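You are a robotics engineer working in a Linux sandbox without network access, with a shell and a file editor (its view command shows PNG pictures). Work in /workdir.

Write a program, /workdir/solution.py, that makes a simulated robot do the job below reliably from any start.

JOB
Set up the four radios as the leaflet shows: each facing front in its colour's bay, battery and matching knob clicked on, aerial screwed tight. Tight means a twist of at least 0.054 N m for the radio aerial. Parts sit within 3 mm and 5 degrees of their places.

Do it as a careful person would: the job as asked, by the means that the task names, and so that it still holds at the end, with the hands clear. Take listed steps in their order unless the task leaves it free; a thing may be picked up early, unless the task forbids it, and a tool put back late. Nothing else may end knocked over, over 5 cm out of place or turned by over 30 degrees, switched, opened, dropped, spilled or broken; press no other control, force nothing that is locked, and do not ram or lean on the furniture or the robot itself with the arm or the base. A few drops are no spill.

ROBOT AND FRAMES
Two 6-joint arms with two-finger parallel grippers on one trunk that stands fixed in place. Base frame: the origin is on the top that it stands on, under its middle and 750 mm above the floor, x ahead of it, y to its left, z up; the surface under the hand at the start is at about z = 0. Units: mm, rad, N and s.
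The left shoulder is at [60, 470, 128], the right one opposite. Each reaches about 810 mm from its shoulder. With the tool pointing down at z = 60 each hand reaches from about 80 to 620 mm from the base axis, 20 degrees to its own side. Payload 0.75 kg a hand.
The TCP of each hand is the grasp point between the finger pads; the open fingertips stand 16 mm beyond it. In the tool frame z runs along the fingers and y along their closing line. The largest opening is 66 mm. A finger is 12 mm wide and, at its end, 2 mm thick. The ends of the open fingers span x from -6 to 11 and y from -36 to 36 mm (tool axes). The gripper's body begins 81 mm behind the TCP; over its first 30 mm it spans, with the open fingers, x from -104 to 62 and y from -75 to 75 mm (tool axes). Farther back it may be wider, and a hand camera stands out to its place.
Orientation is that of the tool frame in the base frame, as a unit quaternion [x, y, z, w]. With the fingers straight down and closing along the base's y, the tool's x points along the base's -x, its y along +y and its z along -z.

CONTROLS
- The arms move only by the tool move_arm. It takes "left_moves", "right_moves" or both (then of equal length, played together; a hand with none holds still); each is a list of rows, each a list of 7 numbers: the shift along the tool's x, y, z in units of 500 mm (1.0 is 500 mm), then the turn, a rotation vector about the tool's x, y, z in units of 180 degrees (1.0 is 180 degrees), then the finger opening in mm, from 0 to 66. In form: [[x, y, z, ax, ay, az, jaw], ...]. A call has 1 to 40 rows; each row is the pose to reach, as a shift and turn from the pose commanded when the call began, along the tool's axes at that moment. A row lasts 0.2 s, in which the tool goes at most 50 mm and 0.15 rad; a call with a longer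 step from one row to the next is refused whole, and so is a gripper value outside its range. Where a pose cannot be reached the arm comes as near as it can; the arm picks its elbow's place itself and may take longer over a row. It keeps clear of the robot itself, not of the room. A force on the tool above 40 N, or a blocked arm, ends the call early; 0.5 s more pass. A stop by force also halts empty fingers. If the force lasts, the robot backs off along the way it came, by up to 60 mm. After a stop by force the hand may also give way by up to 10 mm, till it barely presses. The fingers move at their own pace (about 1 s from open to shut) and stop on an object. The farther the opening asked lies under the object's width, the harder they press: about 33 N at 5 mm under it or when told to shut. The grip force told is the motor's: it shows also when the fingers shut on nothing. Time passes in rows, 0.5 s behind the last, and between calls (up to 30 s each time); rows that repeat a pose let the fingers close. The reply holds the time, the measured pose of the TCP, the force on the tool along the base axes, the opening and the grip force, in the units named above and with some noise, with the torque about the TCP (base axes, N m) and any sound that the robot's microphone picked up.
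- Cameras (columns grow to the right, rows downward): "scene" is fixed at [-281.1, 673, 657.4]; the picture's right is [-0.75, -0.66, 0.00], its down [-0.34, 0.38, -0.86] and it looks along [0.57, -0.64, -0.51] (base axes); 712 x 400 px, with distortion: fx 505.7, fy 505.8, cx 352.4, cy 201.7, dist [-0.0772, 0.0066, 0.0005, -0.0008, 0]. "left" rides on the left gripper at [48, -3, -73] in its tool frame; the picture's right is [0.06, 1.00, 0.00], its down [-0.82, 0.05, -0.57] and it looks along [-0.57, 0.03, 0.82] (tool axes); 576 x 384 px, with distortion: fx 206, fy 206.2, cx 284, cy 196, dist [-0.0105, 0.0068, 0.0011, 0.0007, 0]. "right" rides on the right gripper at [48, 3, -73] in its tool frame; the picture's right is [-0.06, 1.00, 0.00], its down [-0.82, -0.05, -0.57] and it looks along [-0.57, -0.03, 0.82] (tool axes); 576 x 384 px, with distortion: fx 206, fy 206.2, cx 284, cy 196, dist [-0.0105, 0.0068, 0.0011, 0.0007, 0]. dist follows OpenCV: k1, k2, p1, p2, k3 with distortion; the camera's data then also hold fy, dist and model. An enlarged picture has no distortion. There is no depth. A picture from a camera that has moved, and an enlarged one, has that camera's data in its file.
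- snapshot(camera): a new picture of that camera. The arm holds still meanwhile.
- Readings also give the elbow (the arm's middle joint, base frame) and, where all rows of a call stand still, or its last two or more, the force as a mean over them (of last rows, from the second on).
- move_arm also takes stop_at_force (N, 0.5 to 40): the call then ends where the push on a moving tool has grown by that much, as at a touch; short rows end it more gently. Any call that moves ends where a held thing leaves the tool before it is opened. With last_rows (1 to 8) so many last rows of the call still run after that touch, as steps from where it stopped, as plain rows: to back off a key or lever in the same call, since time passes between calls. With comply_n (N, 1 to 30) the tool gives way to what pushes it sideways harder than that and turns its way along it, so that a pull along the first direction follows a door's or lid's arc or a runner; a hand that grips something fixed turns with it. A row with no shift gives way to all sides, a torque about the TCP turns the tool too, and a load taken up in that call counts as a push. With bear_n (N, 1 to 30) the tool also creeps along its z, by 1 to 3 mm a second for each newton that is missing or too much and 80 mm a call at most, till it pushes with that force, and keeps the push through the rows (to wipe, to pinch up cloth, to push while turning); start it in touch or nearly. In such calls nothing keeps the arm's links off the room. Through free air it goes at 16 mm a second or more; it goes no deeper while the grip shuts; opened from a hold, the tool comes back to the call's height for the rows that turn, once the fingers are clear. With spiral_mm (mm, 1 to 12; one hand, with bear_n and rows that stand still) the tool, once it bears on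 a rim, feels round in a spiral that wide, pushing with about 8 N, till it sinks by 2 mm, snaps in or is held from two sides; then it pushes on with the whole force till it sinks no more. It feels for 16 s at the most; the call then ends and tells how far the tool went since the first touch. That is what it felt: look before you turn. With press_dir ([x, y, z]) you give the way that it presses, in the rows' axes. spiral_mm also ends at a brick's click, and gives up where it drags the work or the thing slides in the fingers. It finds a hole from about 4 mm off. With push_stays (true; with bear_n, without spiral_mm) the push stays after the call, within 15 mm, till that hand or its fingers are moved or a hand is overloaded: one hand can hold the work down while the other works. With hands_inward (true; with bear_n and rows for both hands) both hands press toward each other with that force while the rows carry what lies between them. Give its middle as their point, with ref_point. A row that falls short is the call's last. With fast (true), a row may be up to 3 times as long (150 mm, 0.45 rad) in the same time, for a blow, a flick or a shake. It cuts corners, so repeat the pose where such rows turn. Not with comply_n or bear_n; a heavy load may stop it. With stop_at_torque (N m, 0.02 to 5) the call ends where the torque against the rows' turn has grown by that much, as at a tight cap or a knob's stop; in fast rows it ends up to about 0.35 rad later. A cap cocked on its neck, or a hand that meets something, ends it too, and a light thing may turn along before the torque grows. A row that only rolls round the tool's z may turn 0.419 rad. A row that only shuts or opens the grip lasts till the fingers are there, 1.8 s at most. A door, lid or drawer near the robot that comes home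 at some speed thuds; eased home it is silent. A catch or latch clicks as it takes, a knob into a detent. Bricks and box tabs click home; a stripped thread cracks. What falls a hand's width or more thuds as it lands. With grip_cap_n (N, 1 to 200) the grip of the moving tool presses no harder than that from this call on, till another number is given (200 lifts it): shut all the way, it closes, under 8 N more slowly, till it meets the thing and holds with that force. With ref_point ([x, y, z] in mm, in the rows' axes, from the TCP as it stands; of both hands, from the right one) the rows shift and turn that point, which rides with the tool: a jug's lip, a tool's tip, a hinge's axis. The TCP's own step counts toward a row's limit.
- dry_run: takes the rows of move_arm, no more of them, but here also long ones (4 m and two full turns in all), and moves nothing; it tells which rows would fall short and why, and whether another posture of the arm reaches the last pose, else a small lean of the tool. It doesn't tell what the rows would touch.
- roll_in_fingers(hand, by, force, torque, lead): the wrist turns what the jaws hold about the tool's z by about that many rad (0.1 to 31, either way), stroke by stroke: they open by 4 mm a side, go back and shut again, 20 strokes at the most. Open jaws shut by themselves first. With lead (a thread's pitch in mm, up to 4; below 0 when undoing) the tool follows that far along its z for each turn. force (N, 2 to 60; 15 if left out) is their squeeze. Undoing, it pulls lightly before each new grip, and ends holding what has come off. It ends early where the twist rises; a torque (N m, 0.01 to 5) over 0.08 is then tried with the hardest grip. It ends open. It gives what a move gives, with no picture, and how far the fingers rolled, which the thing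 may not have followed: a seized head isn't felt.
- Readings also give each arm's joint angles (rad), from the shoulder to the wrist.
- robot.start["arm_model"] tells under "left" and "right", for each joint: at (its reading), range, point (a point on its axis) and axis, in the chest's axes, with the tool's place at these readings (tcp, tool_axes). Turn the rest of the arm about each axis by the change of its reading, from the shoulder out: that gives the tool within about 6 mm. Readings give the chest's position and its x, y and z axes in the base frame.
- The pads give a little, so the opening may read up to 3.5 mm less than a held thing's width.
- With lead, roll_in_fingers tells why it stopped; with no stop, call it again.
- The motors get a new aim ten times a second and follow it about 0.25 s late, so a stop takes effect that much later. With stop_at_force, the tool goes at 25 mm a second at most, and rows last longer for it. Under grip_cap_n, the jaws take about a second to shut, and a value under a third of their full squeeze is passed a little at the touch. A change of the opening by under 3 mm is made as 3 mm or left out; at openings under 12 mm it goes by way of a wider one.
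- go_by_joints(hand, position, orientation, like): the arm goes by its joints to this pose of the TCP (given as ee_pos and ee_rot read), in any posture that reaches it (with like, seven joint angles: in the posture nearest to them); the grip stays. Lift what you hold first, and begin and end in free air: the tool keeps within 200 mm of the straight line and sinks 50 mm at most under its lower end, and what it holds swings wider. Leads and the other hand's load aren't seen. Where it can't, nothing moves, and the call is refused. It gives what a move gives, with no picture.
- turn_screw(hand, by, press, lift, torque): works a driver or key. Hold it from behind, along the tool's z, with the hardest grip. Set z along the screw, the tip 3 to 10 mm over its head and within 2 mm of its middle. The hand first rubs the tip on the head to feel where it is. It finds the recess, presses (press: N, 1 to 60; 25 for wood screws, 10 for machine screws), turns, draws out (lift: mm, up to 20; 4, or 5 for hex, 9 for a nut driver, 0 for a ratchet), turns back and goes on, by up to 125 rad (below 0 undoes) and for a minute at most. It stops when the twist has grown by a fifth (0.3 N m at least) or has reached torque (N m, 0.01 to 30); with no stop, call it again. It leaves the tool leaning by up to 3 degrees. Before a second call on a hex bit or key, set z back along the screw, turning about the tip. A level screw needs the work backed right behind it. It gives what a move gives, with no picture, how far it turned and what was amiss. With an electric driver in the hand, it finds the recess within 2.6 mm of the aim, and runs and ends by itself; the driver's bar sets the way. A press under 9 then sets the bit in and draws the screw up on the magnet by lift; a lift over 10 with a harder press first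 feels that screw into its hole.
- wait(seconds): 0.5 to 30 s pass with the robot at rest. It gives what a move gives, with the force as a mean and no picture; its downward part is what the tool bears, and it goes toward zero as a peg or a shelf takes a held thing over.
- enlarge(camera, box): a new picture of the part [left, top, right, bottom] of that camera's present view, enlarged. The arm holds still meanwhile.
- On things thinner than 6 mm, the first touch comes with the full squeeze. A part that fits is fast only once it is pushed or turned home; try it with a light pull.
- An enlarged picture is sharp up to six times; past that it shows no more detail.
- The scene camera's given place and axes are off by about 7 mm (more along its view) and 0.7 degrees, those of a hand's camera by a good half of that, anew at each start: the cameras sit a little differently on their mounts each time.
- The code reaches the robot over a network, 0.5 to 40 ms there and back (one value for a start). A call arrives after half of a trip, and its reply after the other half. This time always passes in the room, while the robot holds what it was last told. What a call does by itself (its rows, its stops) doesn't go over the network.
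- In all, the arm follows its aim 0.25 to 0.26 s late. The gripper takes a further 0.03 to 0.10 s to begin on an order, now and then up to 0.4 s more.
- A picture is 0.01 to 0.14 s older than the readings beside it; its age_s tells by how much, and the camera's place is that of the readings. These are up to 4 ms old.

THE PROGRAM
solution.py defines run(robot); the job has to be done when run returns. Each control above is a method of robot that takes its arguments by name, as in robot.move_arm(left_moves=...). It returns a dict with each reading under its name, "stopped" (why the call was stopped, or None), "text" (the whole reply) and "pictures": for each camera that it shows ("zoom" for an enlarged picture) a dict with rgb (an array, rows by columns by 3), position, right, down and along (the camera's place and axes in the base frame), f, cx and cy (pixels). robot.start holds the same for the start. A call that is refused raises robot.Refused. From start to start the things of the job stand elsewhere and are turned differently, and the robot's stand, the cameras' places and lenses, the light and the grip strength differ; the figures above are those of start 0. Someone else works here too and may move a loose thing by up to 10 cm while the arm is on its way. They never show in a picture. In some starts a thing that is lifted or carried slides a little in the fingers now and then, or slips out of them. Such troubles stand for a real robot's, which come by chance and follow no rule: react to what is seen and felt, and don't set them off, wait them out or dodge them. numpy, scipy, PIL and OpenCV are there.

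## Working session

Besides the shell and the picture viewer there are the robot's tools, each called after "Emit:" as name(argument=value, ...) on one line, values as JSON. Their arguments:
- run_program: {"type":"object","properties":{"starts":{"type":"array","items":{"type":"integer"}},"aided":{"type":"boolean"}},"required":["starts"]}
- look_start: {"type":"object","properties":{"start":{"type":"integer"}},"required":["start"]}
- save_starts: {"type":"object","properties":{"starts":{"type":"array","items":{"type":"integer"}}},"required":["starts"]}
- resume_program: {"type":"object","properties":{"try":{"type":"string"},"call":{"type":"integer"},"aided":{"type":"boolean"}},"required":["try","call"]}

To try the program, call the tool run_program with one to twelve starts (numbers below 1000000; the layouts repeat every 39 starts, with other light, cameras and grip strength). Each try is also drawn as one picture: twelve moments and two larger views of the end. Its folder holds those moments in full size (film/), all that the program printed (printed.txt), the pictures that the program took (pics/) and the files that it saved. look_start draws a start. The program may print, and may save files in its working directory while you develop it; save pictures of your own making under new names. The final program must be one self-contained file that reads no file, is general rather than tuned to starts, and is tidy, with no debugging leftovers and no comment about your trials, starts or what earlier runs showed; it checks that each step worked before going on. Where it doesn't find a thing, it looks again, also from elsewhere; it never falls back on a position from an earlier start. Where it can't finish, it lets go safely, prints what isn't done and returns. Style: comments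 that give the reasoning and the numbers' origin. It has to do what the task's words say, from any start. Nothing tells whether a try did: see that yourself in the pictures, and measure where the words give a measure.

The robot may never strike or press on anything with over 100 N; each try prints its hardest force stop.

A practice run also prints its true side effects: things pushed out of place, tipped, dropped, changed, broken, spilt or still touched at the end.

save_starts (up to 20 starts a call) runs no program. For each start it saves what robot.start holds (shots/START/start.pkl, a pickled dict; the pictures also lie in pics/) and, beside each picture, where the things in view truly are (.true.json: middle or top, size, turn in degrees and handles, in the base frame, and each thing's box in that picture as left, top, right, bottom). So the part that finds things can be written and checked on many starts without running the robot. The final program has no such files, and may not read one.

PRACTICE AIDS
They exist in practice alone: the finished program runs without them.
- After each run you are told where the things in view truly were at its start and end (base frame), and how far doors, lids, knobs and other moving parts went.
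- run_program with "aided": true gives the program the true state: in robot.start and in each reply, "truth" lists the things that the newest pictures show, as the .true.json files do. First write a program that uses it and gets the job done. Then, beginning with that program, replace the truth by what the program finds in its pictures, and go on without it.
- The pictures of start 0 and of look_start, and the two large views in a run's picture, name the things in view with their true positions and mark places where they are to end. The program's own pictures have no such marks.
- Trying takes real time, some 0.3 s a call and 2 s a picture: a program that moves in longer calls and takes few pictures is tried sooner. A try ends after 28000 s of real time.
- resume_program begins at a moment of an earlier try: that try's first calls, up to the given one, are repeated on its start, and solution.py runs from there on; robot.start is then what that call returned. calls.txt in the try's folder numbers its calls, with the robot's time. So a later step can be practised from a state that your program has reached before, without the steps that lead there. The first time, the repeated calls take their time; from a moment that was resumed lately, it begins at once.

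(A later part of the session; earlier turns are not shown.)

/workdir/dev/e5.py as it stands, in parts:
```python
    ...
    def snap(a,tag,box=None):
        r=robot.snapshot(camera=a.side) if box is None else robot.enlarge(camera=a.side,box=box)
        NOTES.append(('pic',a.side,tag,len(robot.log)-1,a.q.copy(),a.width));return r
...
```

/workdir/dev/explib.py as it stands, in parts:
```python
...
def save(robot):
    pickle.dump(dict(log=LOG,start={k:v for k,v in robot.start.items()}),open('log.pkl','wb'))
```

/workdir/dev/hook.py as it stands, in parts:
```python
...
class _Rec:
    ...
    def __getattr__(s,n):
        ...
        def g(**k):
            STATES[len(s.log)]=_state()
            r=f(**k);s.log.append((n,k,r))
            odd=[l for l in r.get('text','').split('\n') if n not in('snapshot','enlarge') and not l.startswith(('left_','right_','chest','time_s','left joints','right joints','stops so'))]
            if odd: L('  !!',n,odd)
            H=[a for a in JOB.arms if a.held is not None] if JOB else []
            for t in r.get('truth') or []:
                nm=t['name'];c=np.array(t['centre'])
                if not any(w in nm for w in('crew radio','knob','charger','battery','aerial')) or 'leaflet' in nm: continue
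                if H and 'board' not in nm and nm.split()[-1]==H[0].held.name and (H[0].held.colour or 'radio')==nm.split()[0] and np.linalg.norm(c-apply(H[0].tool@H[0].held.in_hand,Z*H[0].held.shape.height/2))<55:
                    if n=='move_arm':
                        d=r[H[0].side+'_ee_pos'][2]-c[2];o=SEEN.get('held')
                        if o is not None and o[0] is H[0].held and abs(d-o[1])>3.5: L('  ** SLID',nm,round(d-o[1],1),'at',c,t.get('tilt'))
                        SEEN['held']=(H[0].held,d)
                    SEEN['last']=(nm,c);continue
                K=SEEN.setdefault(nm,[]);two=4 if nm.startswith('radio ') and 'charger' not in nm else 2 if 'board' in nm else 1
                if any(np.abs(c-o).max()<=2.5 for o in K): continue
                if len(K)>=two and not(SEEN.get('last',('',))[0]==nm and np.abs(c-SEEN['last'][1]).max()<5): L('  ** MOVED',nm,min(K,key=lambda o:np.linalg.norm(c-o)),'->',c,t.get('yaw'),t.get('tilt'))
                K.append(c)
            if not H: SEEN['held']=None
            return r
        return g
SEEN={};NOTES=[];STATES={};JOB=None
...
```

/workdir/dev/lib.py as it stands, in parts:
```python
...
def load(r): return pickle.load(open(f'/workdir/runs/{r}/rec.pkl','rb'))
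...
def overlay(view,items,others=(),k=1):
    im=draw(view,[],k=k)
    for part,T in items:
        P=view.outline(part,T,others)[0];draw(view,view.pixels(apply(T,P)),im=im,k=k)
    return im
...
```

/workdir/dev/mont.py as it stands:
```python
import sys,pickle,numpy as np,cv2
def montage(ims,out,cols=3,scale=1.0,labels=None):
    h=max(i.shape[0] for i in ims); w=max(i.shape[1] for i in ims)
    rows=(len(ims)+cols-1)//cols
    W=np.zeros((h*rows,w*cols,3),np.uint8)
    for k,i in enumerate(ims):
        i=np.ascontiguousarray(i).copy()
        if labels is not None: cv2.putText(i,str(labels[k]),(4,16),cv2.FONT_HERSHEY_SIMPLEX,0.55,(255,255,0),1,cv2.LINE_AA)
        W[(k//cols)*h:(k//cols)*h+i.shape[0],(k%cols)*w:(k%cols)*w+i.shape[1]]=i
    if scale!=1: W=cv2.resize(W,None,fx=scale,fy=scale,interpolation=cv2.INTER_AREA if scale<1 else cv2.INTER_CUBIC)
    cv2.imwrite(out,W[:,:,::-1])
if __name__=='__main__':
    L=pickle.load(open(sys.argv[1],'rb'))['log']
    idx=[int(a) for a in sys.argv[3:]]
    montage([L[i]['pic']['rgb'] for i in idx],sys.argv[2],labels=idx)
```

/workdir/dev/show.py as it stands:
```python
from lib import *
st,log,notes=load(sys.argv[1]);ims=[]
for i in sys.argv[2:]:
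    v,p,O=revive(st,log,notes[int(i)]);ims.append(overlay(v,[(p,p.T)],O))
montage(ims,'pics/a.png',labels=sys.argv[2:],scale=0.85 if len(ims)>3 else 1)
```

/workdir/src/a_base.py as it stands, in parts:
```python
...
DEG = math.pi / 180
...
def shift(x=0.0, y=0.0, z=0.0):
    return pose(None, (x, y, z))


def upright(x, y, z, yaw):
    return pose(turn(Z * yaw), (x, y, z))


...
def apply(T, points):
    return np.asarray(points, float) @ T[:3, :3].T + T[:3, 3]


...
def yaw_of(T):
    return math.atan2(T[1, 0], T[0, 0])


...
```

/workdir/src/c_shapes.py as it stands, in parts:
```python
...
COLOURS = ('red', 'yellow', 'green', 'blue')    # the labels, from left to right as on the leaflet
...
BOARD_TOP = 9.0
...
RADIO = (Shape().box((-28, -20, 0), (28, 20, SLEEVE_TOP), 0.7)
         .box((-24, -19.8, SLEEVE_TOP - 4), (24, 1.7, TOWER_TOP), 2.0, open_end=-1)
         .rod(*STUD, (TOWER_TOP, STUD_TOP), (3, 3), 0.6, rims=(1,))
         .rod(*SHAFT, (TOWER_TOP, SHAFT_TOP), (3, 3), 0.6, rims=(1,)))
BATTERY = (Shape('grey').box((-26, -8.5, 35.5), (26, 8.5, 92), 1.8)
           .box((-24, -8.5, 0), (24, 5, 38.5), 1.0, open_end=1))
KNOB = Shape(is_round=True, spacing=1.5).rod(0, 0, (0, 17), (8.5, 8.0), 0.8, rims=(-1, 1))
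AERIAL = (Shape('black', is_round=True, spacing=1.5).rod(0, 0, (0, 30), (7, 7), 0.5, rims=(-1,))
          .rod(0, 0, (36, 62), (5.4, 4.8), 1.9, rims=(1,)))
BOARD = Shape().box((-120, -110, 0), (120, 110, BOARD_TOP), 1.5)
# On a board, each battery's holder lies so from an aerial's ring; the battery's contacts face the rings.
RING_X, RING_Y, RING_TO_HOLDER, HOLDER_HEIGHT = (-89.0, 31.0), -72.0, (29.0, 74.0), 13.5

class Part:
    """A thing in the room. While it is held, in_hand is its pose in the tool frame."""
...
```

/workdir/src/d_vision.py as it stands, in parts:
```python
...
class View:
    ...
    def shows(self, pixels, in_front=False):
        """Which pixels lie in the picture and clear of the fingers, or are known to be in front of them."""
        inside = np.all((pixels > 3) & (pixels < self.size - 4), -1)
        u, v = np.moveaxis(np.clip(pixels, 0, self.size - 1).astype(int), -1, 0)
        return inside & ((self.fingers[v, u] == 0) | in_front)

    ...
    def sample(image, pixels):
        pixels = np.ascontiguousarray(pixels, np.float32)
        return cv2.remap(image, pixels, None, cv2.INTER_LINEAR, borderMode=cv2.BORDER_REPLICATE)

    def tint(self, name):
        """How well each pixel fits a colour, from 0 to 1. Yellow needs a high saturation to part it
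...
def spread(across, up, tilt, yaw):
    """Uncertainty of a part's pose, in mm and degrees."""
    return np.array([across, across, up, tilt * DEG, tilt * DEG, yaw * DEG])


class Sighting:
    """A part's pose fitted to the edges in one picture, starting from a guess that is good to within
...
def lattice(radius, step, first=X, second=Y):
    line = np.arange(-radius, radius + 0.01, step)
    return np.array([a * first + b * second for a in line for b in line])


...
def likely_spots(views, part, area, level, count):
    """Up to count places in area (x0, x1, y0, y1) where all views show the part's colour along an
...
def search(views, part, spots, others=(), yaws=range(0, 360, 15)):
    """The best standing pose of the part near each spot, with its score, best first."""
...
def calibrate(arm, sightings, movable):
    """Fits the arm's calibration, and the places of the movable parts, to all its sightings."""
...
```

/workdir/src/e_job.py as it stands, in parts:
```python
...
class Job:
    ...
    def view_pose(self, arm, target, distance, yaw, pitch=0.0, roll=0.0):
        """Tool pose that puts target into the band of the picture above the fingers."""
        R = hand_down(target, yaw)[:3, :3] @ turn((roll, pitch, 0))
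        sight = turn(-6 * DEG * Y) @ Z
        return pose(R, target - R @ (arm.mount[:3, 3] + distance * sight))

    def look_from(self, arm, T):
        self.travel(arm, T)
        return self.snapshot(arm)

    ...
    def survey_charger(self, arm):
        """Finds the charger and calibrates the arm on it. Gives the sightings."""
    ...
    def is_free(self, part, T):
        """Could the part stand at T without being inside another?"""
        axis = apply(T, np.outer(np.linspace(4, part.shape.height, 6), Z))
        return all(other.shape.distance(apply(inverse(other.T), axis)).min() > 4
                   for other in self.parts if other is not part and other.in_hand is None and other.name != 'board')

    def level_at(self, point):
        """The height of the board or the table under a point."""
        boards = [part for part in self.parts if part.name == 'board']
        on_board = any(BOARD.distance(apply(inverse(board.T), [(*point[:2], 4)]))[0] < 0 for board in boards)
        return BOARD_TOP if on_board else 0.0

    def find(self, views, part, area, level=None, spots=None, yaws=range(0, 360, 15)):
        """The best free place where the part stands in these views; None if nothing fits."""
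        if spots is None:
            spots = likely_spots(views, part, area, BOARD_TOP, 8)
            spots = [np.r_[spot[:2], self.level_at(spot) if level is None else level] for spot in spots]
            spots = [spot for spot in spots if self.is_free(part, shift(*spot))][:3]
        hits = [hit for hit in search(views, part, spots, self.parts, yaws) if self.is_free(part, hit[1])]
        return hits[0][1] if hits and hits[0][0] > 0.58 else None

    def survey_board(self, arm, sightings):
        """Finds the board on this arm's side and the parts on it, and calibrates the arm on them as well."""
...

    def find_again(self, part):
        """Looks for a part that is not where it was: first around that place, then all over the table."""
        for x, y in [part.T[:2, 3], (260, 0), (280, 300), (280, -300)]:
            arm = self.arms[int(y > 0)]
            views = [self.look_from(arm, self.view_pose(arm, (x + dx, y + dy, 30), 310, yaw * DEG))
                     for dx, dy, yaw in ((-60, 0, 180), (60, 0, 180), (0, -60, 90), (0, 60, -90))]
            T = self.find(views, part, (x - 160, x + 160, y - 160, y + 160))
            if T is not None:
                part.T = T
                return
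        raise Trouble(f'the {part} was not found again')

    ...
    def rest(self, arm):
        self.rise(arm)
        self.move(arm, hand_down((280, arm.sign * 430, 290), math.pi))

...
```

```bash
cd /workdir; python - <<'E'
p='dev/hook.py';s=open(p).read()
i=s.index("            H=[a for a in JOB.arms");j=s.index("            return r\n        return g",i);s=s[:i]+s[j:]
open(p,'w').write(s)
E
cat > dev/events.py <<'E'
import pickle,sys,glob,re,numpy as np
np.set_printoptions(suppress=True,precision=0)
def events(d):
    st,log,notes=pickle.load(open(d+'/rec.pkl','rb'));_,states=pickle.load(open(d+'/states.pkl','rb'))
    known={};out=[];rel=None;pos={s:np.array(st[s+'_ee_pos']) for s in('left','right')};recent=None
    for i,(n,k,r) in enumerate(log):
        if not states.get(i): continue
        S=pickle.loads(states[i]);H=[(a['side'],S['parts'][a['held']]) for a in S['arms'] if a['held'] is not None]
        for s in pos:
            if s+'_ee_pos' in r: pos[s]=np.array(r[s+'_ee_pos'])
        if H: recent=(i,H[0])
        for t in r.get('truth') or []:
            nm=t['name'];c=np.array(t['centre']);w=nm.split()
            if not any(x in nm for x in('crew radio','knob','charger','battery','aerial')) or 'leaflet' in nm: continue
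            mine=recent and i-recent[0]<(40 if w[-1]=='aerial' else 3) and w[-1]==recent[1][1]['name'] and w[0]==(recent[1][1]['colour'] or 'radio') and np.linalg.norm((c-pos[recent[1][0]])[:2])<32
            K=known.setdefault(nm,[])
            if mine:
                if n=='move_arm' and H:
                    dz=pos[H[0][0]][2]-c[2]
                    if rel is not None and abs(dz-rel)>4.5: out.append((i+1,f'SLID {nm} {dz-rel:.0f} at {c} tilt {t.get("tilt")}'))
                    rel=dz
                if not any(np.abs(c-o).max()<=1 for o in K): K.append(c)
                continue
            full=4 if nm in('radio battery','radio aerial') else 2 if 'board' in nm else 1
            if any(np.abs(c-o).max()<=3.5 for o in K): continue
            if len(K)>=full and i>2: out.append((i+1,f'MOVED {nm} {min(K,key=lambda o:np.linalg.norm(c-o))} -> {c} yaw {t.get("yaw")} tilt {t.get("tilt")}'))
            K.append(c)
        if not H: rel=None
    txt=open(d+'/log.txt').read()
    for l in txt.split('\n'):
        if re.search(r'!!|FOUND|picked False|Trouble:|Error|Lost:|NOTE',l) and not re.search(r"heard: snap.\]$|torque grew|since the first touch|raise |r=f",l):
            m=re.match(r'\[(\d+)\]\s*(.*)',l);out.append((int(m[1]),m[2][:150]) if m else (9999,l[:150]))
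    print('==',d.split('/')[-1],'done',txt.count('  done'),'spirals',txt.count('spiral_mm'),'pushes',txt.count(' push '),'calls',len(log))
    for i,e in sorted(out)[:int(sys.argv[2]) if len(sys.argv)>2 else 12]: print('  ',i,e)
for d in sorted(glob.glob(f'/workdir/runs/{sys.argv[1]}*')): events(d)
E
python dev/events.py 025 16
```

```text
== 025_start10 done 5 spirals 2 pushes 0 calls 260
   151 SLID yellow crew radio 5 at [269.  32. 188.] tilt 1
   186 !! move_arm ['stopped in row 7 (left hand): the held thing left the tool; the commanded pose is now the measured one']
   186 SLID blue crew radio 129 at [338. 306.  63.] tilt 0
   202 FOUND AGAIN blue radio [343.7 300.6   9. ]
   9999 <run_path>.Trouble: the red radio is not where it was
== 025_start4 done 16 spirals 5 pushes 10 calls 888
   310 !! move_arm ["right hand out of reach, approached as far as the arm can: row 1 (row 1: the arm can't take that pose from this posture; short by 0.0 mm
   356 !! move_arm ["right hand out of reach, approached as far as the arm can: row 1 (row 1: the arm can't take that pose from this posture; short by 0.0 mm
   429 MOVED radio battery [297.  20.  78.] -> [296.  22.  64.] yaw -109.0 tilt 1
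   506 MOVED radio battery [322.  95.  77.] -> [322.  96.  64.] yaw -109.0 tilt 0
== 025_start5 done 5 spirals 0 pushes 0 calls 522
   294 !! move_arm ['heard: thud', 'stopped in row 7 (right hand): the held thing left the tool; the commanded pose is now the measured one']
   294 SLID radio battery 155 at [ 277. -230.   31.] tilt 92
   298 MOVED radio aerial [223. 400.  40.] -> [223. 280.  40.] yaw -90.0 tilt 0
   307 FOUND AGAIN battery [ 290.4 -237.2    9. ]
   319 FOUND AGAIN battery [ 259.4 -223.2    9. ]
   331 FOUND AGAIN battery [ 262.4 -243.2    9. ]
   370 FOUND AGAIN battery [ 279. -250.    9.]
   408 FOUND AGAIN battery [ 279. -250.    9.]
   446 FOUND AGAIN battery [ 278. -250.    9.]
   484 FOUND AGAIN battery [ 271. -247.    9.]
   522 FOUND AGAIN battery [ 278. -250.    9.]
   9999 <run_path>.Trouble: the battery could not be fitted
== 025_start6 done 16 spirals 2 pushes 8 calls 842
   649 MOVED green channel knob [281.  22. 120.] -> [282.  27. 121.] yaw -62.0 tilt 3
   654 MOVED green crew radio [274.  37.  66.] -> [275.  37.  73.] yaw -32.0 tilt 1
   664 MOVED green channel knob [281.  22. 120.] -> [285.  22. 121.] yaw -61.0 tilt 2
== 025_start7 done 7 spirals 1 pushes 2 calls 332
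   224 SLID radio battery 6 at [ 238. -120.  183.] tilt 0
   9999 <run_path>.Trouble: the blue radio is not where it was
== 025_start8 done 12 spirals 8 pushes 7 calls 710
   163 SLID yellow crew radio -5 at [259. -62. 197.] tilt 10
   363 MOVED radio battery [187. -62.  78.] -> [187. -61.  66.] yaw 167.0 tilt 1
   409 !! move_arm ["right hand out of reach, approached as far as the arm can: row 1 (row 1: the arm can't take that pose from this posture; short by 0.0 mm
   675 MOVED green crew radio [191. -51.  66.] -> [190. -51.  73.] yaw 167.0 tilt 1
   675 MOVED radio battery [187. -61.  66.] -> [187. -62.  71.] yaw 167.0 tilt 1
```

```bash
cd /workdir; grep -E '^\[(25[0-9]|260)\]' runs/025_start10/log.txt | cut -c1-150 | tail -8; grep -E '^\[(32[0-9]|33[0-9])\]' runs/025_start7/log.txt | cut -c1-150 | tail -8; grep survey runs/025_start8/log.txt | tail -1| cut -c1-1200 | sed 's/array//g'; python - <<'E'
import pickle,numpy as np
for run,rng,side,nm in(('025_start5',range(289,296),'right','battery'),('025_start10',range(181,188),'left','blue crew')):
  st,log,notes=pickle.load(open(f'runs/{run}/rec.pkl','rb'))
  for i in rng:
    n,k,r=log[i]
    print(i+1,n,len(k.get(side+'_moves',[])),r.get('time_s'),r.get(side+'_ee_pos'),r.get(side+'_gripper_width'),[(t['centre'],t['yaw'],t.get('tilt')) for t in r.get('truth',[]) if nm in t['name']][:3])
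E
```

```text
[254]   ** MOVED radio battery [ 302. -193.  187.] -> [328. -15. 188.] 155.0 3
[256]     sight 52 battery held sup 0.81 n 137 d [ 0.3  0.4 -0.   0.2 -0.2  0.2]
[257]     sight 53 red radio  sup 1.00 n 43 d [-0.4 -0.8  0.3  0.   0.   0.3]
[257]    rel [ -0.4   6.4 103.    0.2   0.2]
[258]   ** MOVED radio battery [328. -15. 188.] -> [333. -18. 110.] 155.0 1
[259]     sight 54 battery held sup 0.82 n 137 d [-0.1  0.1 -0.   0.   0.1  0. ]
[260]     sight 55 red radio  sup 0.00 n 0 d [-0.4  0.4 -0.   0.  -0.   1. ]
[260] Traceback (most recent call last):
[323]    rel [ -0.7   6.1 103.8   0.4  -0.2]
[325]     sight 73 battery held sup 0.60 n 137 d [-0.1 -0.2  0.1 -0.2  0.1 -0. ]
[326]     sight 74 blue radio  sup 0.93 n 41 d [ 0.5  0.3 -0.5 -0.   0.   0.1]
[326]    rel [ 0.3  3.9 56.9 -0.1  0.2]
[330]     glide [ 0.2  0.1 -0.3] [-0.2 -0.2  0.1] [ 0.  -0.3  0.9]
[331]     sight 75 battery held sup 0.60 n 137 d [ 0.  0. -0.  0. -0.  0.]
[332]     sight 76 blue radio  sup 0.57 n 44 d [ 0.2 -0.4  0.   0.   0.  -0.1]
[332] Traceback (most recent call last):
[69] survey left [ 0.5 -0.7  0.1 -0.7 -0.4  0.2] [-11.6   1.8   0.5] [0.1 0.4 0. ] [ 0.8  3.  -1.5] [('charger', ([224.4, -44.6]), 167), ('red radio', ([ 378.4, -370.1]), -89), ('green radio', ([ 377.3, -249.7]), -89), ('green knob', ([ 234.3, -399.7]), 0), ('blue knob', ([ 233.1, -279.3]), 0), ('aerial', ([ 232.8, -223.2]), 0), ('aerial', ([ 233.8, -343.3]), 0), ('battery', ([ 307.6, -250.3]), -90), ('battery', ([ 307.9, -370.2]), -91), ('board', ([ 304.9, -312.7]), -90), ('yellow radio', ([358. , 374.6]), -89), ('red knob', ([214.2, 345.7]), 0), ('yellow knob', ([198.9, 209.3]), 0), ('aerial', ([214.6, 281.7]), 1), ('aerial', ([213.8, 401.7]), 0), ('battery', ([287.9, 374.2]), -89), ('battery', ([288.8, 254.1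]), -90), ('board', ([288., 312.]), -90)]
290 move_arm 1 369.1 [290.8, -256.3, 97.8] 62.7 [([297.0, -372.0, 55.0], -90.0, 0), ([297.0, 372.0, 55.0], -90.0, 0), ([297.0, -252.0, 55.0], -90.0, 0)]
291 move_arm 2 370.7 [290.9, -256.1, 97.3] 51.2 [([297.0, -372.0, 55.0], -90.0, 0), ([297.0, 372.0, 55.0], -90.0, 0), ([297.0, -253.0, 55.0], -90.0, 1)]
292 move_arm 5 372.2 [291.8, -255.5, 119.9] 51.2 [([297.0, -372.0, 55.0], -90.0, 0), ([297.0, 372.0, 55.0], -90.0, 0), ([298.0, -252.0, 78.0], -90.0, 1)]
293 enlarge 0 None None None [([297.0, -372.0, 55.0], -90.0, 0), ([297.0, 372.0, 55.0], -90.0, 0), ([298.0, -252.0, 78.0], -90.0, 1)]
294 move_arm 7 374.3 [291.8, -256.6, 227.9] 20.8 [([297.0, -372.0, 55.0], -90.0, 0), ([297.0, 372.0, 55.0], -90.0, 0), ([277.0, -230.0, 31.0], -113.0, 92)]
295 move_arm 3 375.5 [292.2, -256.8, 270.9] 0.0 [([297.0, -372.0, 55.0], -90.0, 0), ([297.0, 372.0, 55.0], -90.0, 0), ([277.0, -230.0, 31.0], -113.0, 92)]
296 move_arm 33 382.7 [251.0, -260.8, 270.1] 0.0 [([297.0, -372.0, 55.0], -90.0, 0), ([297.0, 372.0, 55.0], -90.0, 0), ([277.0, -230.0, 31.0], -113.0, 92)]
182 move_arm 1 259.3 [332.9, 299.0, 97.4] 35.7 [([336.0, 304.0, 63.0], -69.0, 0)]
183 move_arm 2 260.6 [332.7, 299.0, 96.9] 20.9 [([337.0, 304.0, 63.0], -69.0, 1)]
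184 move_arm 5 262.2 [332.4, 299.4, 119.2] 20.9 [([336.0, 304.0, 85.0], -69.0, 2)]
185 enlarge 0 None None None [([336.0, 304.0, 85.0], -69.0, 2)]
186 move_arm 7 264.1 [333.4, 301.3, 226.2] 0.0 [([338.0, 306.0, 63.0], -68.0, 0)]
187 move_arm 4 265.5 [334.2, 300.8, 281.1] 0.0 [([338.0, 306.0, 63.0], -68.0, 0)]
188 move_arm 13 268.6 [294.2, 310.0, 284.7] 0.0 [([338.0, 306.0, 63.0], -68.0, 0)]
```

```bash
cd /workdir; for s in 4 6 7 8; do grep -E ' push ' runs/025_start$s/log.txt | cut -c1-110; done; grep -E '^\[(30[5-9]|31[0-2])\]' runs/025_start4/log.txt | grep -v MOVED| cut -c1-250;  grep -E '^\[(6[3-6][0-9])\]' runs/025_start6/log.txt | grep -v -E 'MOVED|sight'| cut -c1-170
```

```text
[309]      push [ 0.6 -0.2 -0. ] [ 0.2 -0.8  0.1] F [5.5 4.9 7.9] True
[355]      push [ 1.5 -0.5 -0.7] [ 0.5 -1.  -0.1] F [4.9 6.  4. ] True
[409]      push [ -1.5  -1.2 -12.6] [-0.8 -0.3  0.1] F [ 5.1 15.3 20.9] False
[430]      push [-2.  -1.1  1.2] [-0.7  0.1 -0.3] F [ 1.9  0.3 19.4] True
[484]      push [ -0.4  -0.6 -10.8] [-0.2 -0.8 -0. ] F [-2.9 13.5 20.7] False
[507]      push [-0.7 -1.9  0.8] [-0.4 -0.9  0.1] F [-0.1  1.5 11.9] True
[543]      push [-0.3  0.3  1.3] [-0.8  0.2  0.1] F [-2.3 -6.5  2.1] True
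[578]      push [-0.3  0.   0.6] [-0.5 -0.2  0.1] F [-1.2 -2.9  6.4] True
[614]      push [0.3 0.2 0. ] [ 0.3 -0.1  0.6] F [-3.   1.4 15.8] True
[650]      push [0.3 0.4 0.5] [ 0.1 -0.3  0. ] F [ 0.4 -2.6 21. ] True
[300]      push [0.6 1.  0.7] [ 1.1 -0.   0.3] F [-0.5 -1.6  9.2] True
[356]      push [-0.1  0.   0.6] [ 0.2 -0.7  0.3] F [-0.9  0.1 17.5] True
[402]      push [-1.6 -0.4  0.1] [-0.3  0.2  0.1] F [ 4.9 -2.1 16.9] True
[453]      push [-0.8 -0.2 -0.8] [-0.3 -1.  -0.1] F [ 7.8 -7.1 11.8] True
[502]      push [ 0.2 -0.2  0.9] [ 0.1 -0.4 -0.5] F [-0.7  0.3 16.4] True
[536]      push [0.6 0.6 0.6] [-1.   0.9  0.1] F [-2.9 -6.2 -0.2] True
[573]      push [0.1 0.8 1. ] [ 0.3 -0.6  0.1] F [-2.   0.4 20.6] True
[610]      push [0.2 0.8 1.3] [ 0.5 -0.2 -0. ] F [-0.8 -1.7 20.1] True
[250]      push [ 0.4 -0.   4.3] [ 0.3  0.3 -0. ] F [-2.2 -1.8 14.9] True
[300]      push [ 0.3 -0.2 -0.3] [ 0.8 -0.2  0.1] F [-0.3 -0.4  8.3] True
[232]      push [0.1 0.  0.4] [ 0.2 -0.5  0.2] F [ 0.7 -0.5 19.3] True
[281]      push [0.1 1.1 0.3] [ 1.  -0.4  0.2] F [ 2.6 -0.9 19.7] True
[342]      push [ -0.2   0.7 -14.5] [-0.1  0.3  0.3] F [-2.6 -1.7 10.8] False
[365]      push [-0.7  0.8 -0.6] [0.3 0.5 0.4] F [ 1.3 -2.  13.2] True
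[408]      push [ 0.4 -0.6  1.3] [0.3 0.3 0. ] F [-0.2  8.6 16.9] True
[478]      push [ 0.7 -0.5  0.6] [-0.4  0.2  0.1] F [-1.7 -1.7  2.2] True
[516]      push [ 1.2 -0.3  1.1] [0.6 0.1 0.2] F [-1.1 -3.9 19.1] True
[308]   !! move_arm ['heard: snap']
[309]      push [ 0.6 -0.2 -0. ] [ 0.2 -0.8  0.1] F [5.5 4.9 7.9] True
[310]   !! move_arm ["right hand out of reach, approached as far as the arm can: row 1 (row 1: the arm can't take that pose from this posture; short by 0.0 mm and 0.052 rad)"]
[312]   done battery [0. 0. 0. 0. 0. 0.]
[312] install battery blue radio
[633]    rel [ 0.3  1.3 31.6  0.6 -0.5]
[638]     glide [-0.6  0.  -2.4] [ 0.7 -1.2 -0.2] [-3.1 -4.9 -1.5]
[640]    rel [ 0.6  0.4 17.8 -1.1  0.9]
[645]     glide [-0.1 -0.5 -2.4] [ 2.6 -0.5  0.2] [-0.7 -1.9  2.1]
[646]      press 6 {} tip [270.4  34.  114.6] F [ 0.3 -0.1  8.7] w 12.6 t 725.2
[648]    rel [-0.4 -0.6  3.5 -0.6 -0.1]
[649]      roll 2.67 -> 2.66 F [-3.4 -8.7  4.7] Tq 0.02 w 12.6 g 33.1
[654]      roll 5.72 -> 5.7 F [ 1.4  3.4 -0.8] Tq 0.01 w 12.6 g 33.3
[659]      roll 5.72 -> 5.71 F [ 1.8  2.9 -1.1] Tq 0.01 w 12.0 g 32.1
[664]   !! move_arm ['stopped in row 33 (right hand): the torque grew by the amount asked; the commanded pose is now the measured one']
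[664]      roll 5.72 -> 4.72 F [-2.5 -5.  -4.5] Tq -0.06 w 12.4 g 33.0
[668]   !! move_arm ['stopped in row 3 (right hand): the torque grew by the amount asked; the commanded pose is now the measured one']
[668]      roll 1.0 -> 0.1 F [ 0.   0.7 -0.3] Tq -0.12 w 12.6 g 33.1
```

```bash
cd /workdir; python dev/show.py 025_start10 53 54 55; cp pics/a.png pics/b.png; python dev/show.py 025_start7 74 75 76; python - <<'E'
from PIL import Image
a,b=Image.open('/workdir/pics/b.png'),Image.open('/workdir/pics/a.png')
c=Image.new('RGB',(a.width,a.height+b.height));c.paste(a,(0,0));c.paste(b,(0,a.height));c=c.resize((c.width*4//5,c.height*4//5));c.save('/workdir/pics/a.png')
E
```

```text
(no output)
```

View /workdir/pics/a.png

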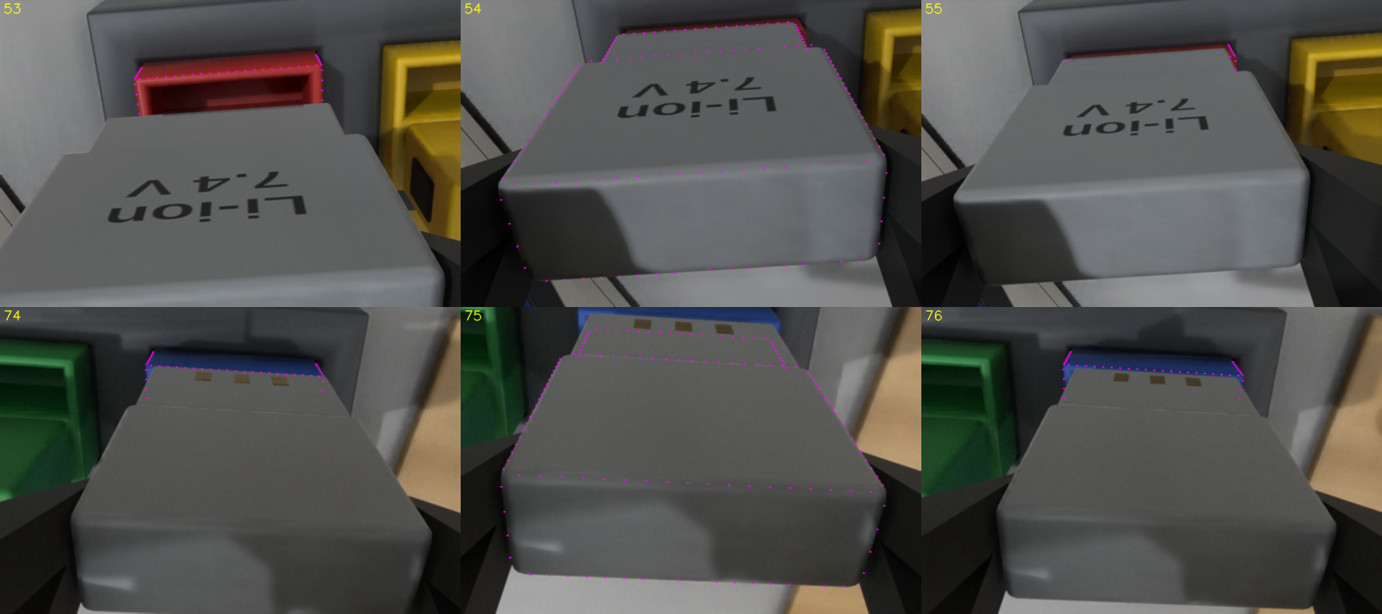

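```bash
cd /workdir; grep survey runs/025_start7/log.txt | tail -1| cut -c1-1300 | sed 's/array//g'; cat > dev/replay.py <<'E'
# replays the survey of a recorded run offline
from lib import *
class Replay:
    def __init__(s,st,log): s.start=st;s.log=log;s.i=0;s.Refused=Exception
    def __getattr__(s,n):
        def g(**k):
            m,kk,r=s.log[s.i];s.i+=1
            assert m==n,(m,n,s.i)
            return r
        return g
if __name__=='__main__':
    st,log,notes=load(sys.argv[1]);R=Replay(st,log);job=Job(R)
    f=search
    def search2(views,part,spots,others=(),yaws=range(0,360,15)):
        h=f(views,part,spots,others,yaws);global VIEWS;VIEWS=views
        print(R.i,part,len(views),[(round(s,2),T[:2,3].round(),round(yaw_of(T)/DEG)) for s,T in h]);return h
    import lib;lib.search=search2
    for a in job.arms: job.rest(a)
    for a in job.arms: job.survey_board(a,job.survey_charger(a))
    montage([overlay(v,[(p,p.T) for p in job.parts],job.parts) for v in VIEWS[:6]],'/workdir/pics/a.png',labels=[str(i) for i in range(6)],scale=0.85)
E
cd dev; python replay.py 025_start7 | sed 's/array//g' | tail -14;  python replay.py 025_start8 | sed 's/array//g' | tail -22
```

```text
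[56] survey left [-0.3  0.4 -0.1  1.2 -0.3  2. ] [10.7  1.8  3.5] [ 0.1  0.2 -0. ] [-1.3  1.   2.2] [('charger', ([272.2,   0.4]), 97), ('red radio', ([ 381.1, -373.6]), -91), ('green radio', ([ 381.1, -252.6]), -90), ('green knob', ([ 235.9, -401.4]), 0), ('blue knob', ([ 236.2, -280.8]), 0), ('aerial', ([ 236.5, -224.6]), 0), ('aerial', ([ 236. , -344.9]), 0), ('battery', ([ 310.9, -253. ]), -93), ('battery', ([ 310. , -373.2]), -90), ('board', ([ 309., -314.]), -90), ('yellow radio', ([382.8, 373.1]), -90), ('blue radio', ([382.9, 252.1]), -90), ('red knob', ([237.9, 345. ]), 0), ('yellow knob', ([237.8, 224.3]), 0), ('aerial', ([133.5, 484.5]), 0), ('aerial', ([237.9, 280.6]), 1), ('battery', ([312.1, 373.3]), 90), ('battery', ([154.1, 511.3]), 1)]
28 green knob 4 [(np.float64(0.93), ([ 236., -402.]), 0), (np.float64(0.77), ([ 402., -269.]), 0)]
28 blue knob 4 [(np.float64(0.89), ([ 237., -280.]), 0)]
28 aerial 4 [(np.float64(0.83), ([ 237., -224.]), 0), (np.float64(0.74), ([ 237., -346.]), 0), (np.float64(0.44), ([ 131., -518.]), 0)]
28 aerial 4 [(np.float64(0.74), ([ 237., -346.]), 0), (np.float64(0.44), ([ 131., -518.]), 0), (np.float64(0.27), ([ 138., -440.]), 0)]
28 battery 4 [(np.float64(0.81), ([ 312., -252.]), -90)]
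28 battery 4 [(np.float64(0.77), ([ 312., -373.]), -90)]
56 yellow radio 4 [(np.float64(0.78), ([383., 374.]), -90), (np.float64(0.48), ([377., 368.]), -105), (np.float64(0.43), ([382., 383.]), -83)]
56 blue radio 4 [(np.float64(0.6), ([382., 252.]), -90), (np.float64(0.6), ([382., 252.]), -90)]
56 red knob 4 [(np.float64(1.0), ([238., 346.]), 0)]
56 yellow knob 4 [(np.float64(0.92), ([238., 226.]), 0)]
56 aerial 4 [(np.float64(0.66), ([134., 484.]), 0), (np.float64(0.65), ([238., 281.]), 0), (np.float64(0.43), ([137., 476.]), 0)]
56 aerial 4 [(np.float64(0.65), ([238., 281.]), 0), (np.float64(0.43), ([137., 476.]), 0), (np.float64(0.34), ([140., 466.]), 0)]
56 battery 4 [(np.float64(0.87), ([313., 374.]), 90), (np.float64(0.86), ([155., 512.]), 0), (np.float64(0.75), ([313., 252.]), 90)]
56 battery 4 [(np.float64(0.86), ([155., 512.]), 0), (np.float64(0.75), ([313., 252.]), 90), (np.float64(0.7), ([155., 503.]), 173)]
31 red radio 4 [(np.float64(0.77), ([ 378., -371.]), -90), (np.float64(0.52), ([ 360., -370.]), 83), (np.float64(0.48), ([ 378., -376.]), -90)]
31 yellow radio 4 []
31 green radio 4 [(np.float64(0.62), ([ 376., -251.]), -90), (np.float64(0.62), ([ 376., -251.]), -90)]
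31 blue radio 4 []
31 red knob 4 []
31 yellow knob 4 []
31 green knob 4 [(np.float64(0.89), ([ 233., -400.]), 0)]
31 blue knob 4 [(np.float64(0.88), ([ 232., -280.]), 0)]
31 aerial 4 [(np.float64(0.76), ([ 232., -224.]), 0), (np.float64(0.67), ([ 233., -344.]), 0), (np.float64(0.28), ([ 124., -415.]), 0)]
31 aerial 4 [(np.float64(0.67), ([ 233., -344.]), 0), (np.float64(0.35), ([ 357., -146.]), 0), (np.float64(0.28), ([ 124., -415.]), 0)]
31 battery 4 [(np.float64(0.78), ([ 307., -251.]), -90)]
31 battery 4 [(np.float64(0.82), ([ 307., -372.]), -90)]
61 yellow radio 4 [(np.float64(0.68), ([359., 374.]), -90), (np.float64(0.41), ([369., 383.]), -64), (np.float64(0.39), ([355., 365.]), -109)]
61 blue radio 4 [(np.float64(0.55), ([358., 253.]), -90), (np.float64(0.55), ([358., 253.]), -90)]
61 red knob 4 [(np.float64(0.99), ([215., 344.]), 0)]
61 yellow knob 4 [(np.float64(0.86), ([200., 210.]), 0)]
61 aerial 4 [(np.float64(0.67), ([216., 281.]), 0), (np.float64(0.64), ([216., 401.]), 0), (np.float64(0.38), ([147., 482.]), 0)]
61 aerial 4 [(np.float64(0.64), ([216., 401.]), 0), (np.float64(0.38), ([147., 482.]), 0), (np.float64(0.37), ([148., 479.]), 0)]
61 battery 4 [(np.float64(0.82), ([289., 374.]), -90)]
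61 battery 4 [(np.float64(0.73), ([290., 254.]), -90)]
69 blue radio 8 [(np.float64(0.58), ([359., 256.]), -90), (np.float64(0.56), ([359., 254.]), -94)]
```

View /workdir/pics/a.png

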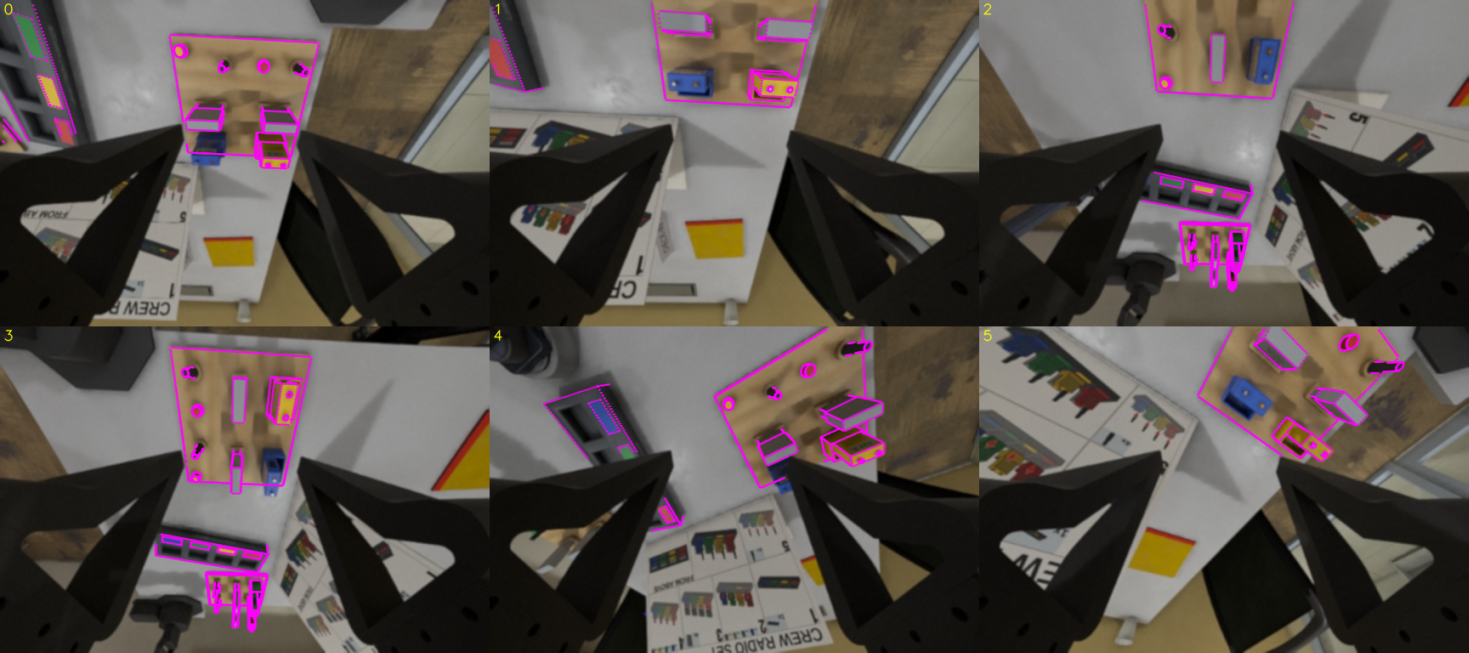

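```bash
cd /workdir; python - <<'E'
p='src/e_job.py';s=open(p).read()
def cut(a,b,new):
    global s
    i=s.index(a);j=s.index(b,i);s=s[:i]+new+s[j:]
cut("    def find(self, views","    def find_again(self",'''    def places_of(self, views, part, area, level=None):
        """Free places where the part may stand in these views, with their scores, best first."""
        spots = likely_spots(views, part, area, BOARD_TOP, 8)
        spots = [np.r_[spot[:2], self.level_at(spot) if level is None else level] for spot in spots]
        spots = [spot for spot in spots if self.is_free(part, shift(*spot))][:5 if part.shape.is_round else 3]
        return [hit for hit in search(views, part, spots, self.parts) if self.is_free(part, hit[1])]

    def find_board(self, views, area):
        """A board's pose from the two aerials in its rings; the wood tells on which side of them it lies."""
        aerial = Part('aerial', AERIAL)
        aerial.buried = HOLDER_HEIGHT
        boards = []
        for (score1, T1), (score2, T2) in itertools.permutations(self.places_of(views, aerial, area, BOARD_TOP), 2):
            a, b = T1[:2, 3], T2[:2, 3]
            if abs(np.linalg.norm(b - a) - np.ptp(RING_X)) < 6:
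                T = upright(*(a + b) / 2, 0, math.atan2(*(b - a)[::-1])) @ shift(-np.mean(RING_X), -RING_Y)
                seen = [(view, view.pixels(apply(T, lattice(100, 10) + BOARD_TOP * Z))) for view in views]
                wood = np.concatenate([view.sample(view.tint('wood'), pixels[None])[0][view.shows(pixels)]
                                       for view, pixels in seen] + [[0]])
                boards.append((min(score1, score2, wood.mean()), T))
        score, T = max(boards, key=lambda board: board[0], default=(0, None))
        return T if score > 0.4 else None

    def survey_board(self, arm, sightings):
        """Finds the board on this arm's side and the parts on it, and calibrates the arm on them as well."""
        area = (120, 440, *sorted((arm.sign * 110, arm.sign * 520)))
        views, found, board = [], [], Part('board', BOARD)

        def add(part, hits):
            if hits and hits[0][0] > 0.55:
                part.T = hits[0][1]
                found.append(part)
                self.parts.append(part)

        for stations in (((215, 310, 180), (340, 310, 180), (290, 240, 90), (290, 380, 90)),
                         ((180, 220, 150), (380, 220, 210), (180, 400, 210), (380, 400, 150))):
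            views += [self.look_from(arm, self.view_pose(arm, (x, arm.sign * y, 40), 310, arm.sign * yaw * DEG))
                      for x, y, yaw in stations]
            if board.T is None:
                board.T = self.find_board(views, area)
            if board.T is not None:
                if board not in self.parts:
                    self.parts.append(board)
                for x, (name, shape, offset) in itertools.product(RING_X, HOLDERS):
                    part = Part(name, shape, T=board.T @ shift(x + offset[0], RING_Y + offset[1], BOARD_TOP))
                    part.buried = HOLDER_HEIGHT
                    if self.is_free(part, part.T):
                        add(part, search(views, part, [part.T[:3, 3]], self.parts, [yaw_of(part.T) / DEG]))
            for part in self.missing():
                if part.colour:
                    add(part, self.places_of(views, part, area, BOARD_TOP))
            for reaches in ((4, 3, 2, 1.5), (2, 1.5, 1)):
                more = [Sighting(view, part, part.T, spread(3, 2, 0.7, 3), self.parts, reaches)
                        for view in views for part in found]
                movable = found + ([self.charger] if arm is self.arms[0] else [])
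                calibrate(arm, sightings + [s for s in more if s.support > 0.6], movable)
            if len(found) >= 8:
                break

    def missing(self):
        """Those of the sixteen parts whose place is not known."""
        parts = []
        for name, shape in (('radio', RADIO), ('battery', BATTERY), ('knob', KNOB), ('aerial', AERIAL)):
            known = [part.colour for part in self.parts if part.name == name]
            if shape.tint is None:
                parts += [Part(name, shape, colour) for colour in COLOURS if colour not in known]
            else:
                parts += [Part(name, shape) for _ in COLOURS[len(known):]]
        return parts

''')
s=s.replace('''            T = self.find(views, part, (x - 160, x + 160, y - 160, y + 160))
            if T is not None:
                part.T = T
''','''            hits = self.places_of(views, part, (x - 160, x + 160, y - 160, y + 160))
            if hits and hits[0][0] > 0.58:
                part.T = hits[0][1]
''')
open(p,'w').write(s)
p='src/c_shapes.py';s=open(p).read()
s=s.replace("RING_X, RING_Y, RING_TO_HOLDER, HOLDER_HEIGHT = (-89.0, 31.0), -72.0, (29.0, 74.0), 13.5","RING_X, RING_Y, HOLDER_HEIGHT = (-89.0, 31.0), -72.0, 13.5\nHOLDERS = (('aerial', AERIAL, (0.0, 0.0)), ('battery', BATTERY, (29.0, 74.0)))")
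open(p,'w').write(s)
E
cat > dev/rs.py <<'E'
from replay import *
import lib
for run in sys.argv[1:]:
    st,log,notes=load(run);R=Replay(st,log);job=Job(R);out=[]
    f=search
    def search2(views,part,spots,others=(),yaws=range(0,360,15)):
        h=f(views,part,spots,others,yaws)
        if h: out.append(f"{str(part)[:1]}{part.name[:1] if part.colour else ''}:"+'/'.join(f'{s:.2f}'[1:] for s,T in h[:3]))
        return h
    lib.search=search2
    try:
        for a in job.arms: job.rest(a)
        for a in job.arms: job.survey_board(a,job.survey_charger(a))
    except AssertionError as e: print('mismatch',e)
    lib.search=f
    print(run,' '.join(out),'missing',[str(p) for p in job.missing()],[round(yaw_of(p.T)/DEG) for p in job.parts if p.name=='battery'])
E
cd dev; (python rs.py 025_start7 025_start8 025_start10 025_start4 025_start5 > /tmp/a.txt &  python rs.py 025_start6 023_start0 023_start2 020_start1 020_start3 > /tmp/b.txt; wait; cat /tmp/a.txt /tmp/b.txt)
```

```text
mismatch ('move_arm', 'snapshot', 58)
025_start7 a:.83/.74/.44 a:.83 b:.81 a:.74 b:.77 rr:.82/.82/.42 gr:.66/.65 gk:.93/.77 bk:.89 a:.66/.66/.65 yr:.78/.49/.43 br:.60/.60 rk:.00 yk:.92 missing ['battery', 'battery', 'aerial', 'aerial'] [-93, -90]
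025_start8 a:.76/.67/.37 a:.76 b:.78 a:.67 b:.82 rr:.80/.55/.49 gr:.63/.63 gk:.89 bk:.88 a:.67/.64/.51 a:.64 b:.82 a:.67 b:.73 yr:.68/.41/.37 br:.56/.56 rk:.99 yk:.86 missing [] [-90, -91, -90, -90]
025_start10 a:.85/.84/.78 a:.85 b:.75 a:.83 b:.85 rr:.84/.58/.43 gr:.69/.55/.37 gk:.97/.62/.00 bk:.87 a:.80/.75/.42 a:.75 b:.85 a:.80 b:.83 yr:.75/.75/.35 br:.66/.44/.30 rk:.00 yk:.95/.09/.06 missing [] [-88, -88, -90, -90]
025_start4 a:.74/.65/.43 a:.74 b:.81 a:.65 b:.85 rr:.79/.79/.38 gr:.69/.69 gk:.96/.25 bk:.90 a:.75/.74/.67 a:.75 b:.87 a:.74 b:.82 yr:.83/.49/.38 br:.65/.64 rk:.99 yk:.88 missing [] [-91, -90, -87, -87]
025_start5 a:.83/.78/.57 a:.83 b:.86 a:.78 b:.85 rr:.88/.60/.53 gr:.77/.77 rk:.98/.87/.00 gk:.99/.93 bk:.94 a:.76/.72/.62 a:.78 b:.83 a:.72 b:.73 yr:.78/.68/.64 br:.67/.54/.50 yk:.88/.54/.29 missing [] [-92, -91, -91, -91]
mismatch ('move_arm', 'snapshot', 65)
025_start6 a:.73/.71/.53 a:.73 b:.77 a:.71 b:.81 rr:.85/.66/.61 gr:.65/.64/.35 rk:.81/.37 gk:.96/.33/.00 bk:.82 a:.71/.62/.39 a:.73 b:.76 a:.62 b:.77 yr:.73/.73/.42 br:.62/.36/.34 yk:.94 missing [] [-90, -92, -88, -87]
023_start0 a:.72/.68/.67 a:.68 b:.85 a:.72 b:.80 rr:.77/.77/.37 gr:.73/.72/.38 rk:.41/.29/.00 gk:.93/.00 bk:.93 a:.80/.79/.53 a:.80 b:.84 a:.79 b:.66 yr:.81/.47/.46 br:.69/.58/.54 rk:.99 yk:.90 missing [] [-91, -91, -90, -90]
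mismatch ('move_arm', 'snapshot', 59)
023_start2 a:.76/.74/.54 a:.75 b:.83 a:.77 b:.73 rr:.76/.76/.36 gr:.79/.56/.44 br:.26 rk:.95/.33/.29 gk:.88/.57 bk:.89 a:.90/.86/.62 a:.89 b:.79 a:.86 b:.62 yr:.76/.49/.43 br:.63/.63/.38 yk:.94 missing [] [-89, -89, -93, -93]
mismatch ('snapshot', 'move_arm', 31)
020_start1 a:.60/.58/.43 a:.58 b:.82 a:.60 b:.80 rr:.72/.72/.39 gr:.66/.37/.36 br:.24 rk:.79/.33/.33 gk:.95/.89 bk:.82 missing ['yellow radio', 'blue radio', 'battery', 'battery', 'yellow knob', 'aerial', 'aerial'] [-90, -90]
020_start3 a:.70/.65/.51 a:.70 b:.75 a:.65 b:.80 rr:.79/.74/.59 gr:.81/.50/.45 rk:.99/.41 gk:.99/.94/.94 bk:.84 a:.83/.70/.54 a:.83 b:.70 a:.71 b:.68 yr:.67/.45 br:.60/.60 rk:.95 yk:.82 missing [] [-93, -95, -89, -90]
```

```bash
cd /workdir/dev; cat > t5.py <<'E'
from replay import *
import lib
ims=[]
for run in sys.argv[1:]:
    st,log,notes=load(run);R=Replay(st,log);job=Job(R)
    f=search
    def search2(views,part,spots,others=(),yaws=range(0,360,15)):
        h=f(views,part,spots,others,yaws)
        if h and str(part)=='red knob':
            print(h[0][0],h[0][1][:3,3],[(str(p),p.T[:2,3].round()) for p in others if p.colour=='red'])
            for v in views:
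                im=overlay(v,[(part,h[0][1])],others,k=3);u,w=(v.pixels(h[0][1][:3,3])*3).astype(int);im=np.pad(im,((400,400),(400,400),(0,0)));u=np.clip(u,-200,1900);w=np.clip(w,-200,1300);ims.append(im[w+280:w+520,u+280:u+520])
        return h
    lib.search=search2
    for a in job.arms: job.rest(a)
    a=job.arms[0];job.survey_board(a,job.survey_charger(a));lib.search=f
from PIL import Image
Image.fromarray(np.vstack([np.hstack(ims[k:k+4]) for k in range(0,len(ims),4)])).save('/workdir/pics/a.png')
E
python t5.py 025_start5 020_start3
```

```text
0.9762753771650904 [ 396.5 -397.     9. ] [('red radio', array([ 360., -389.]))]
0.9890459816789577 [ 381.5 -386.5    9. ] [('red radio', array([ 350., -387.]))]
```

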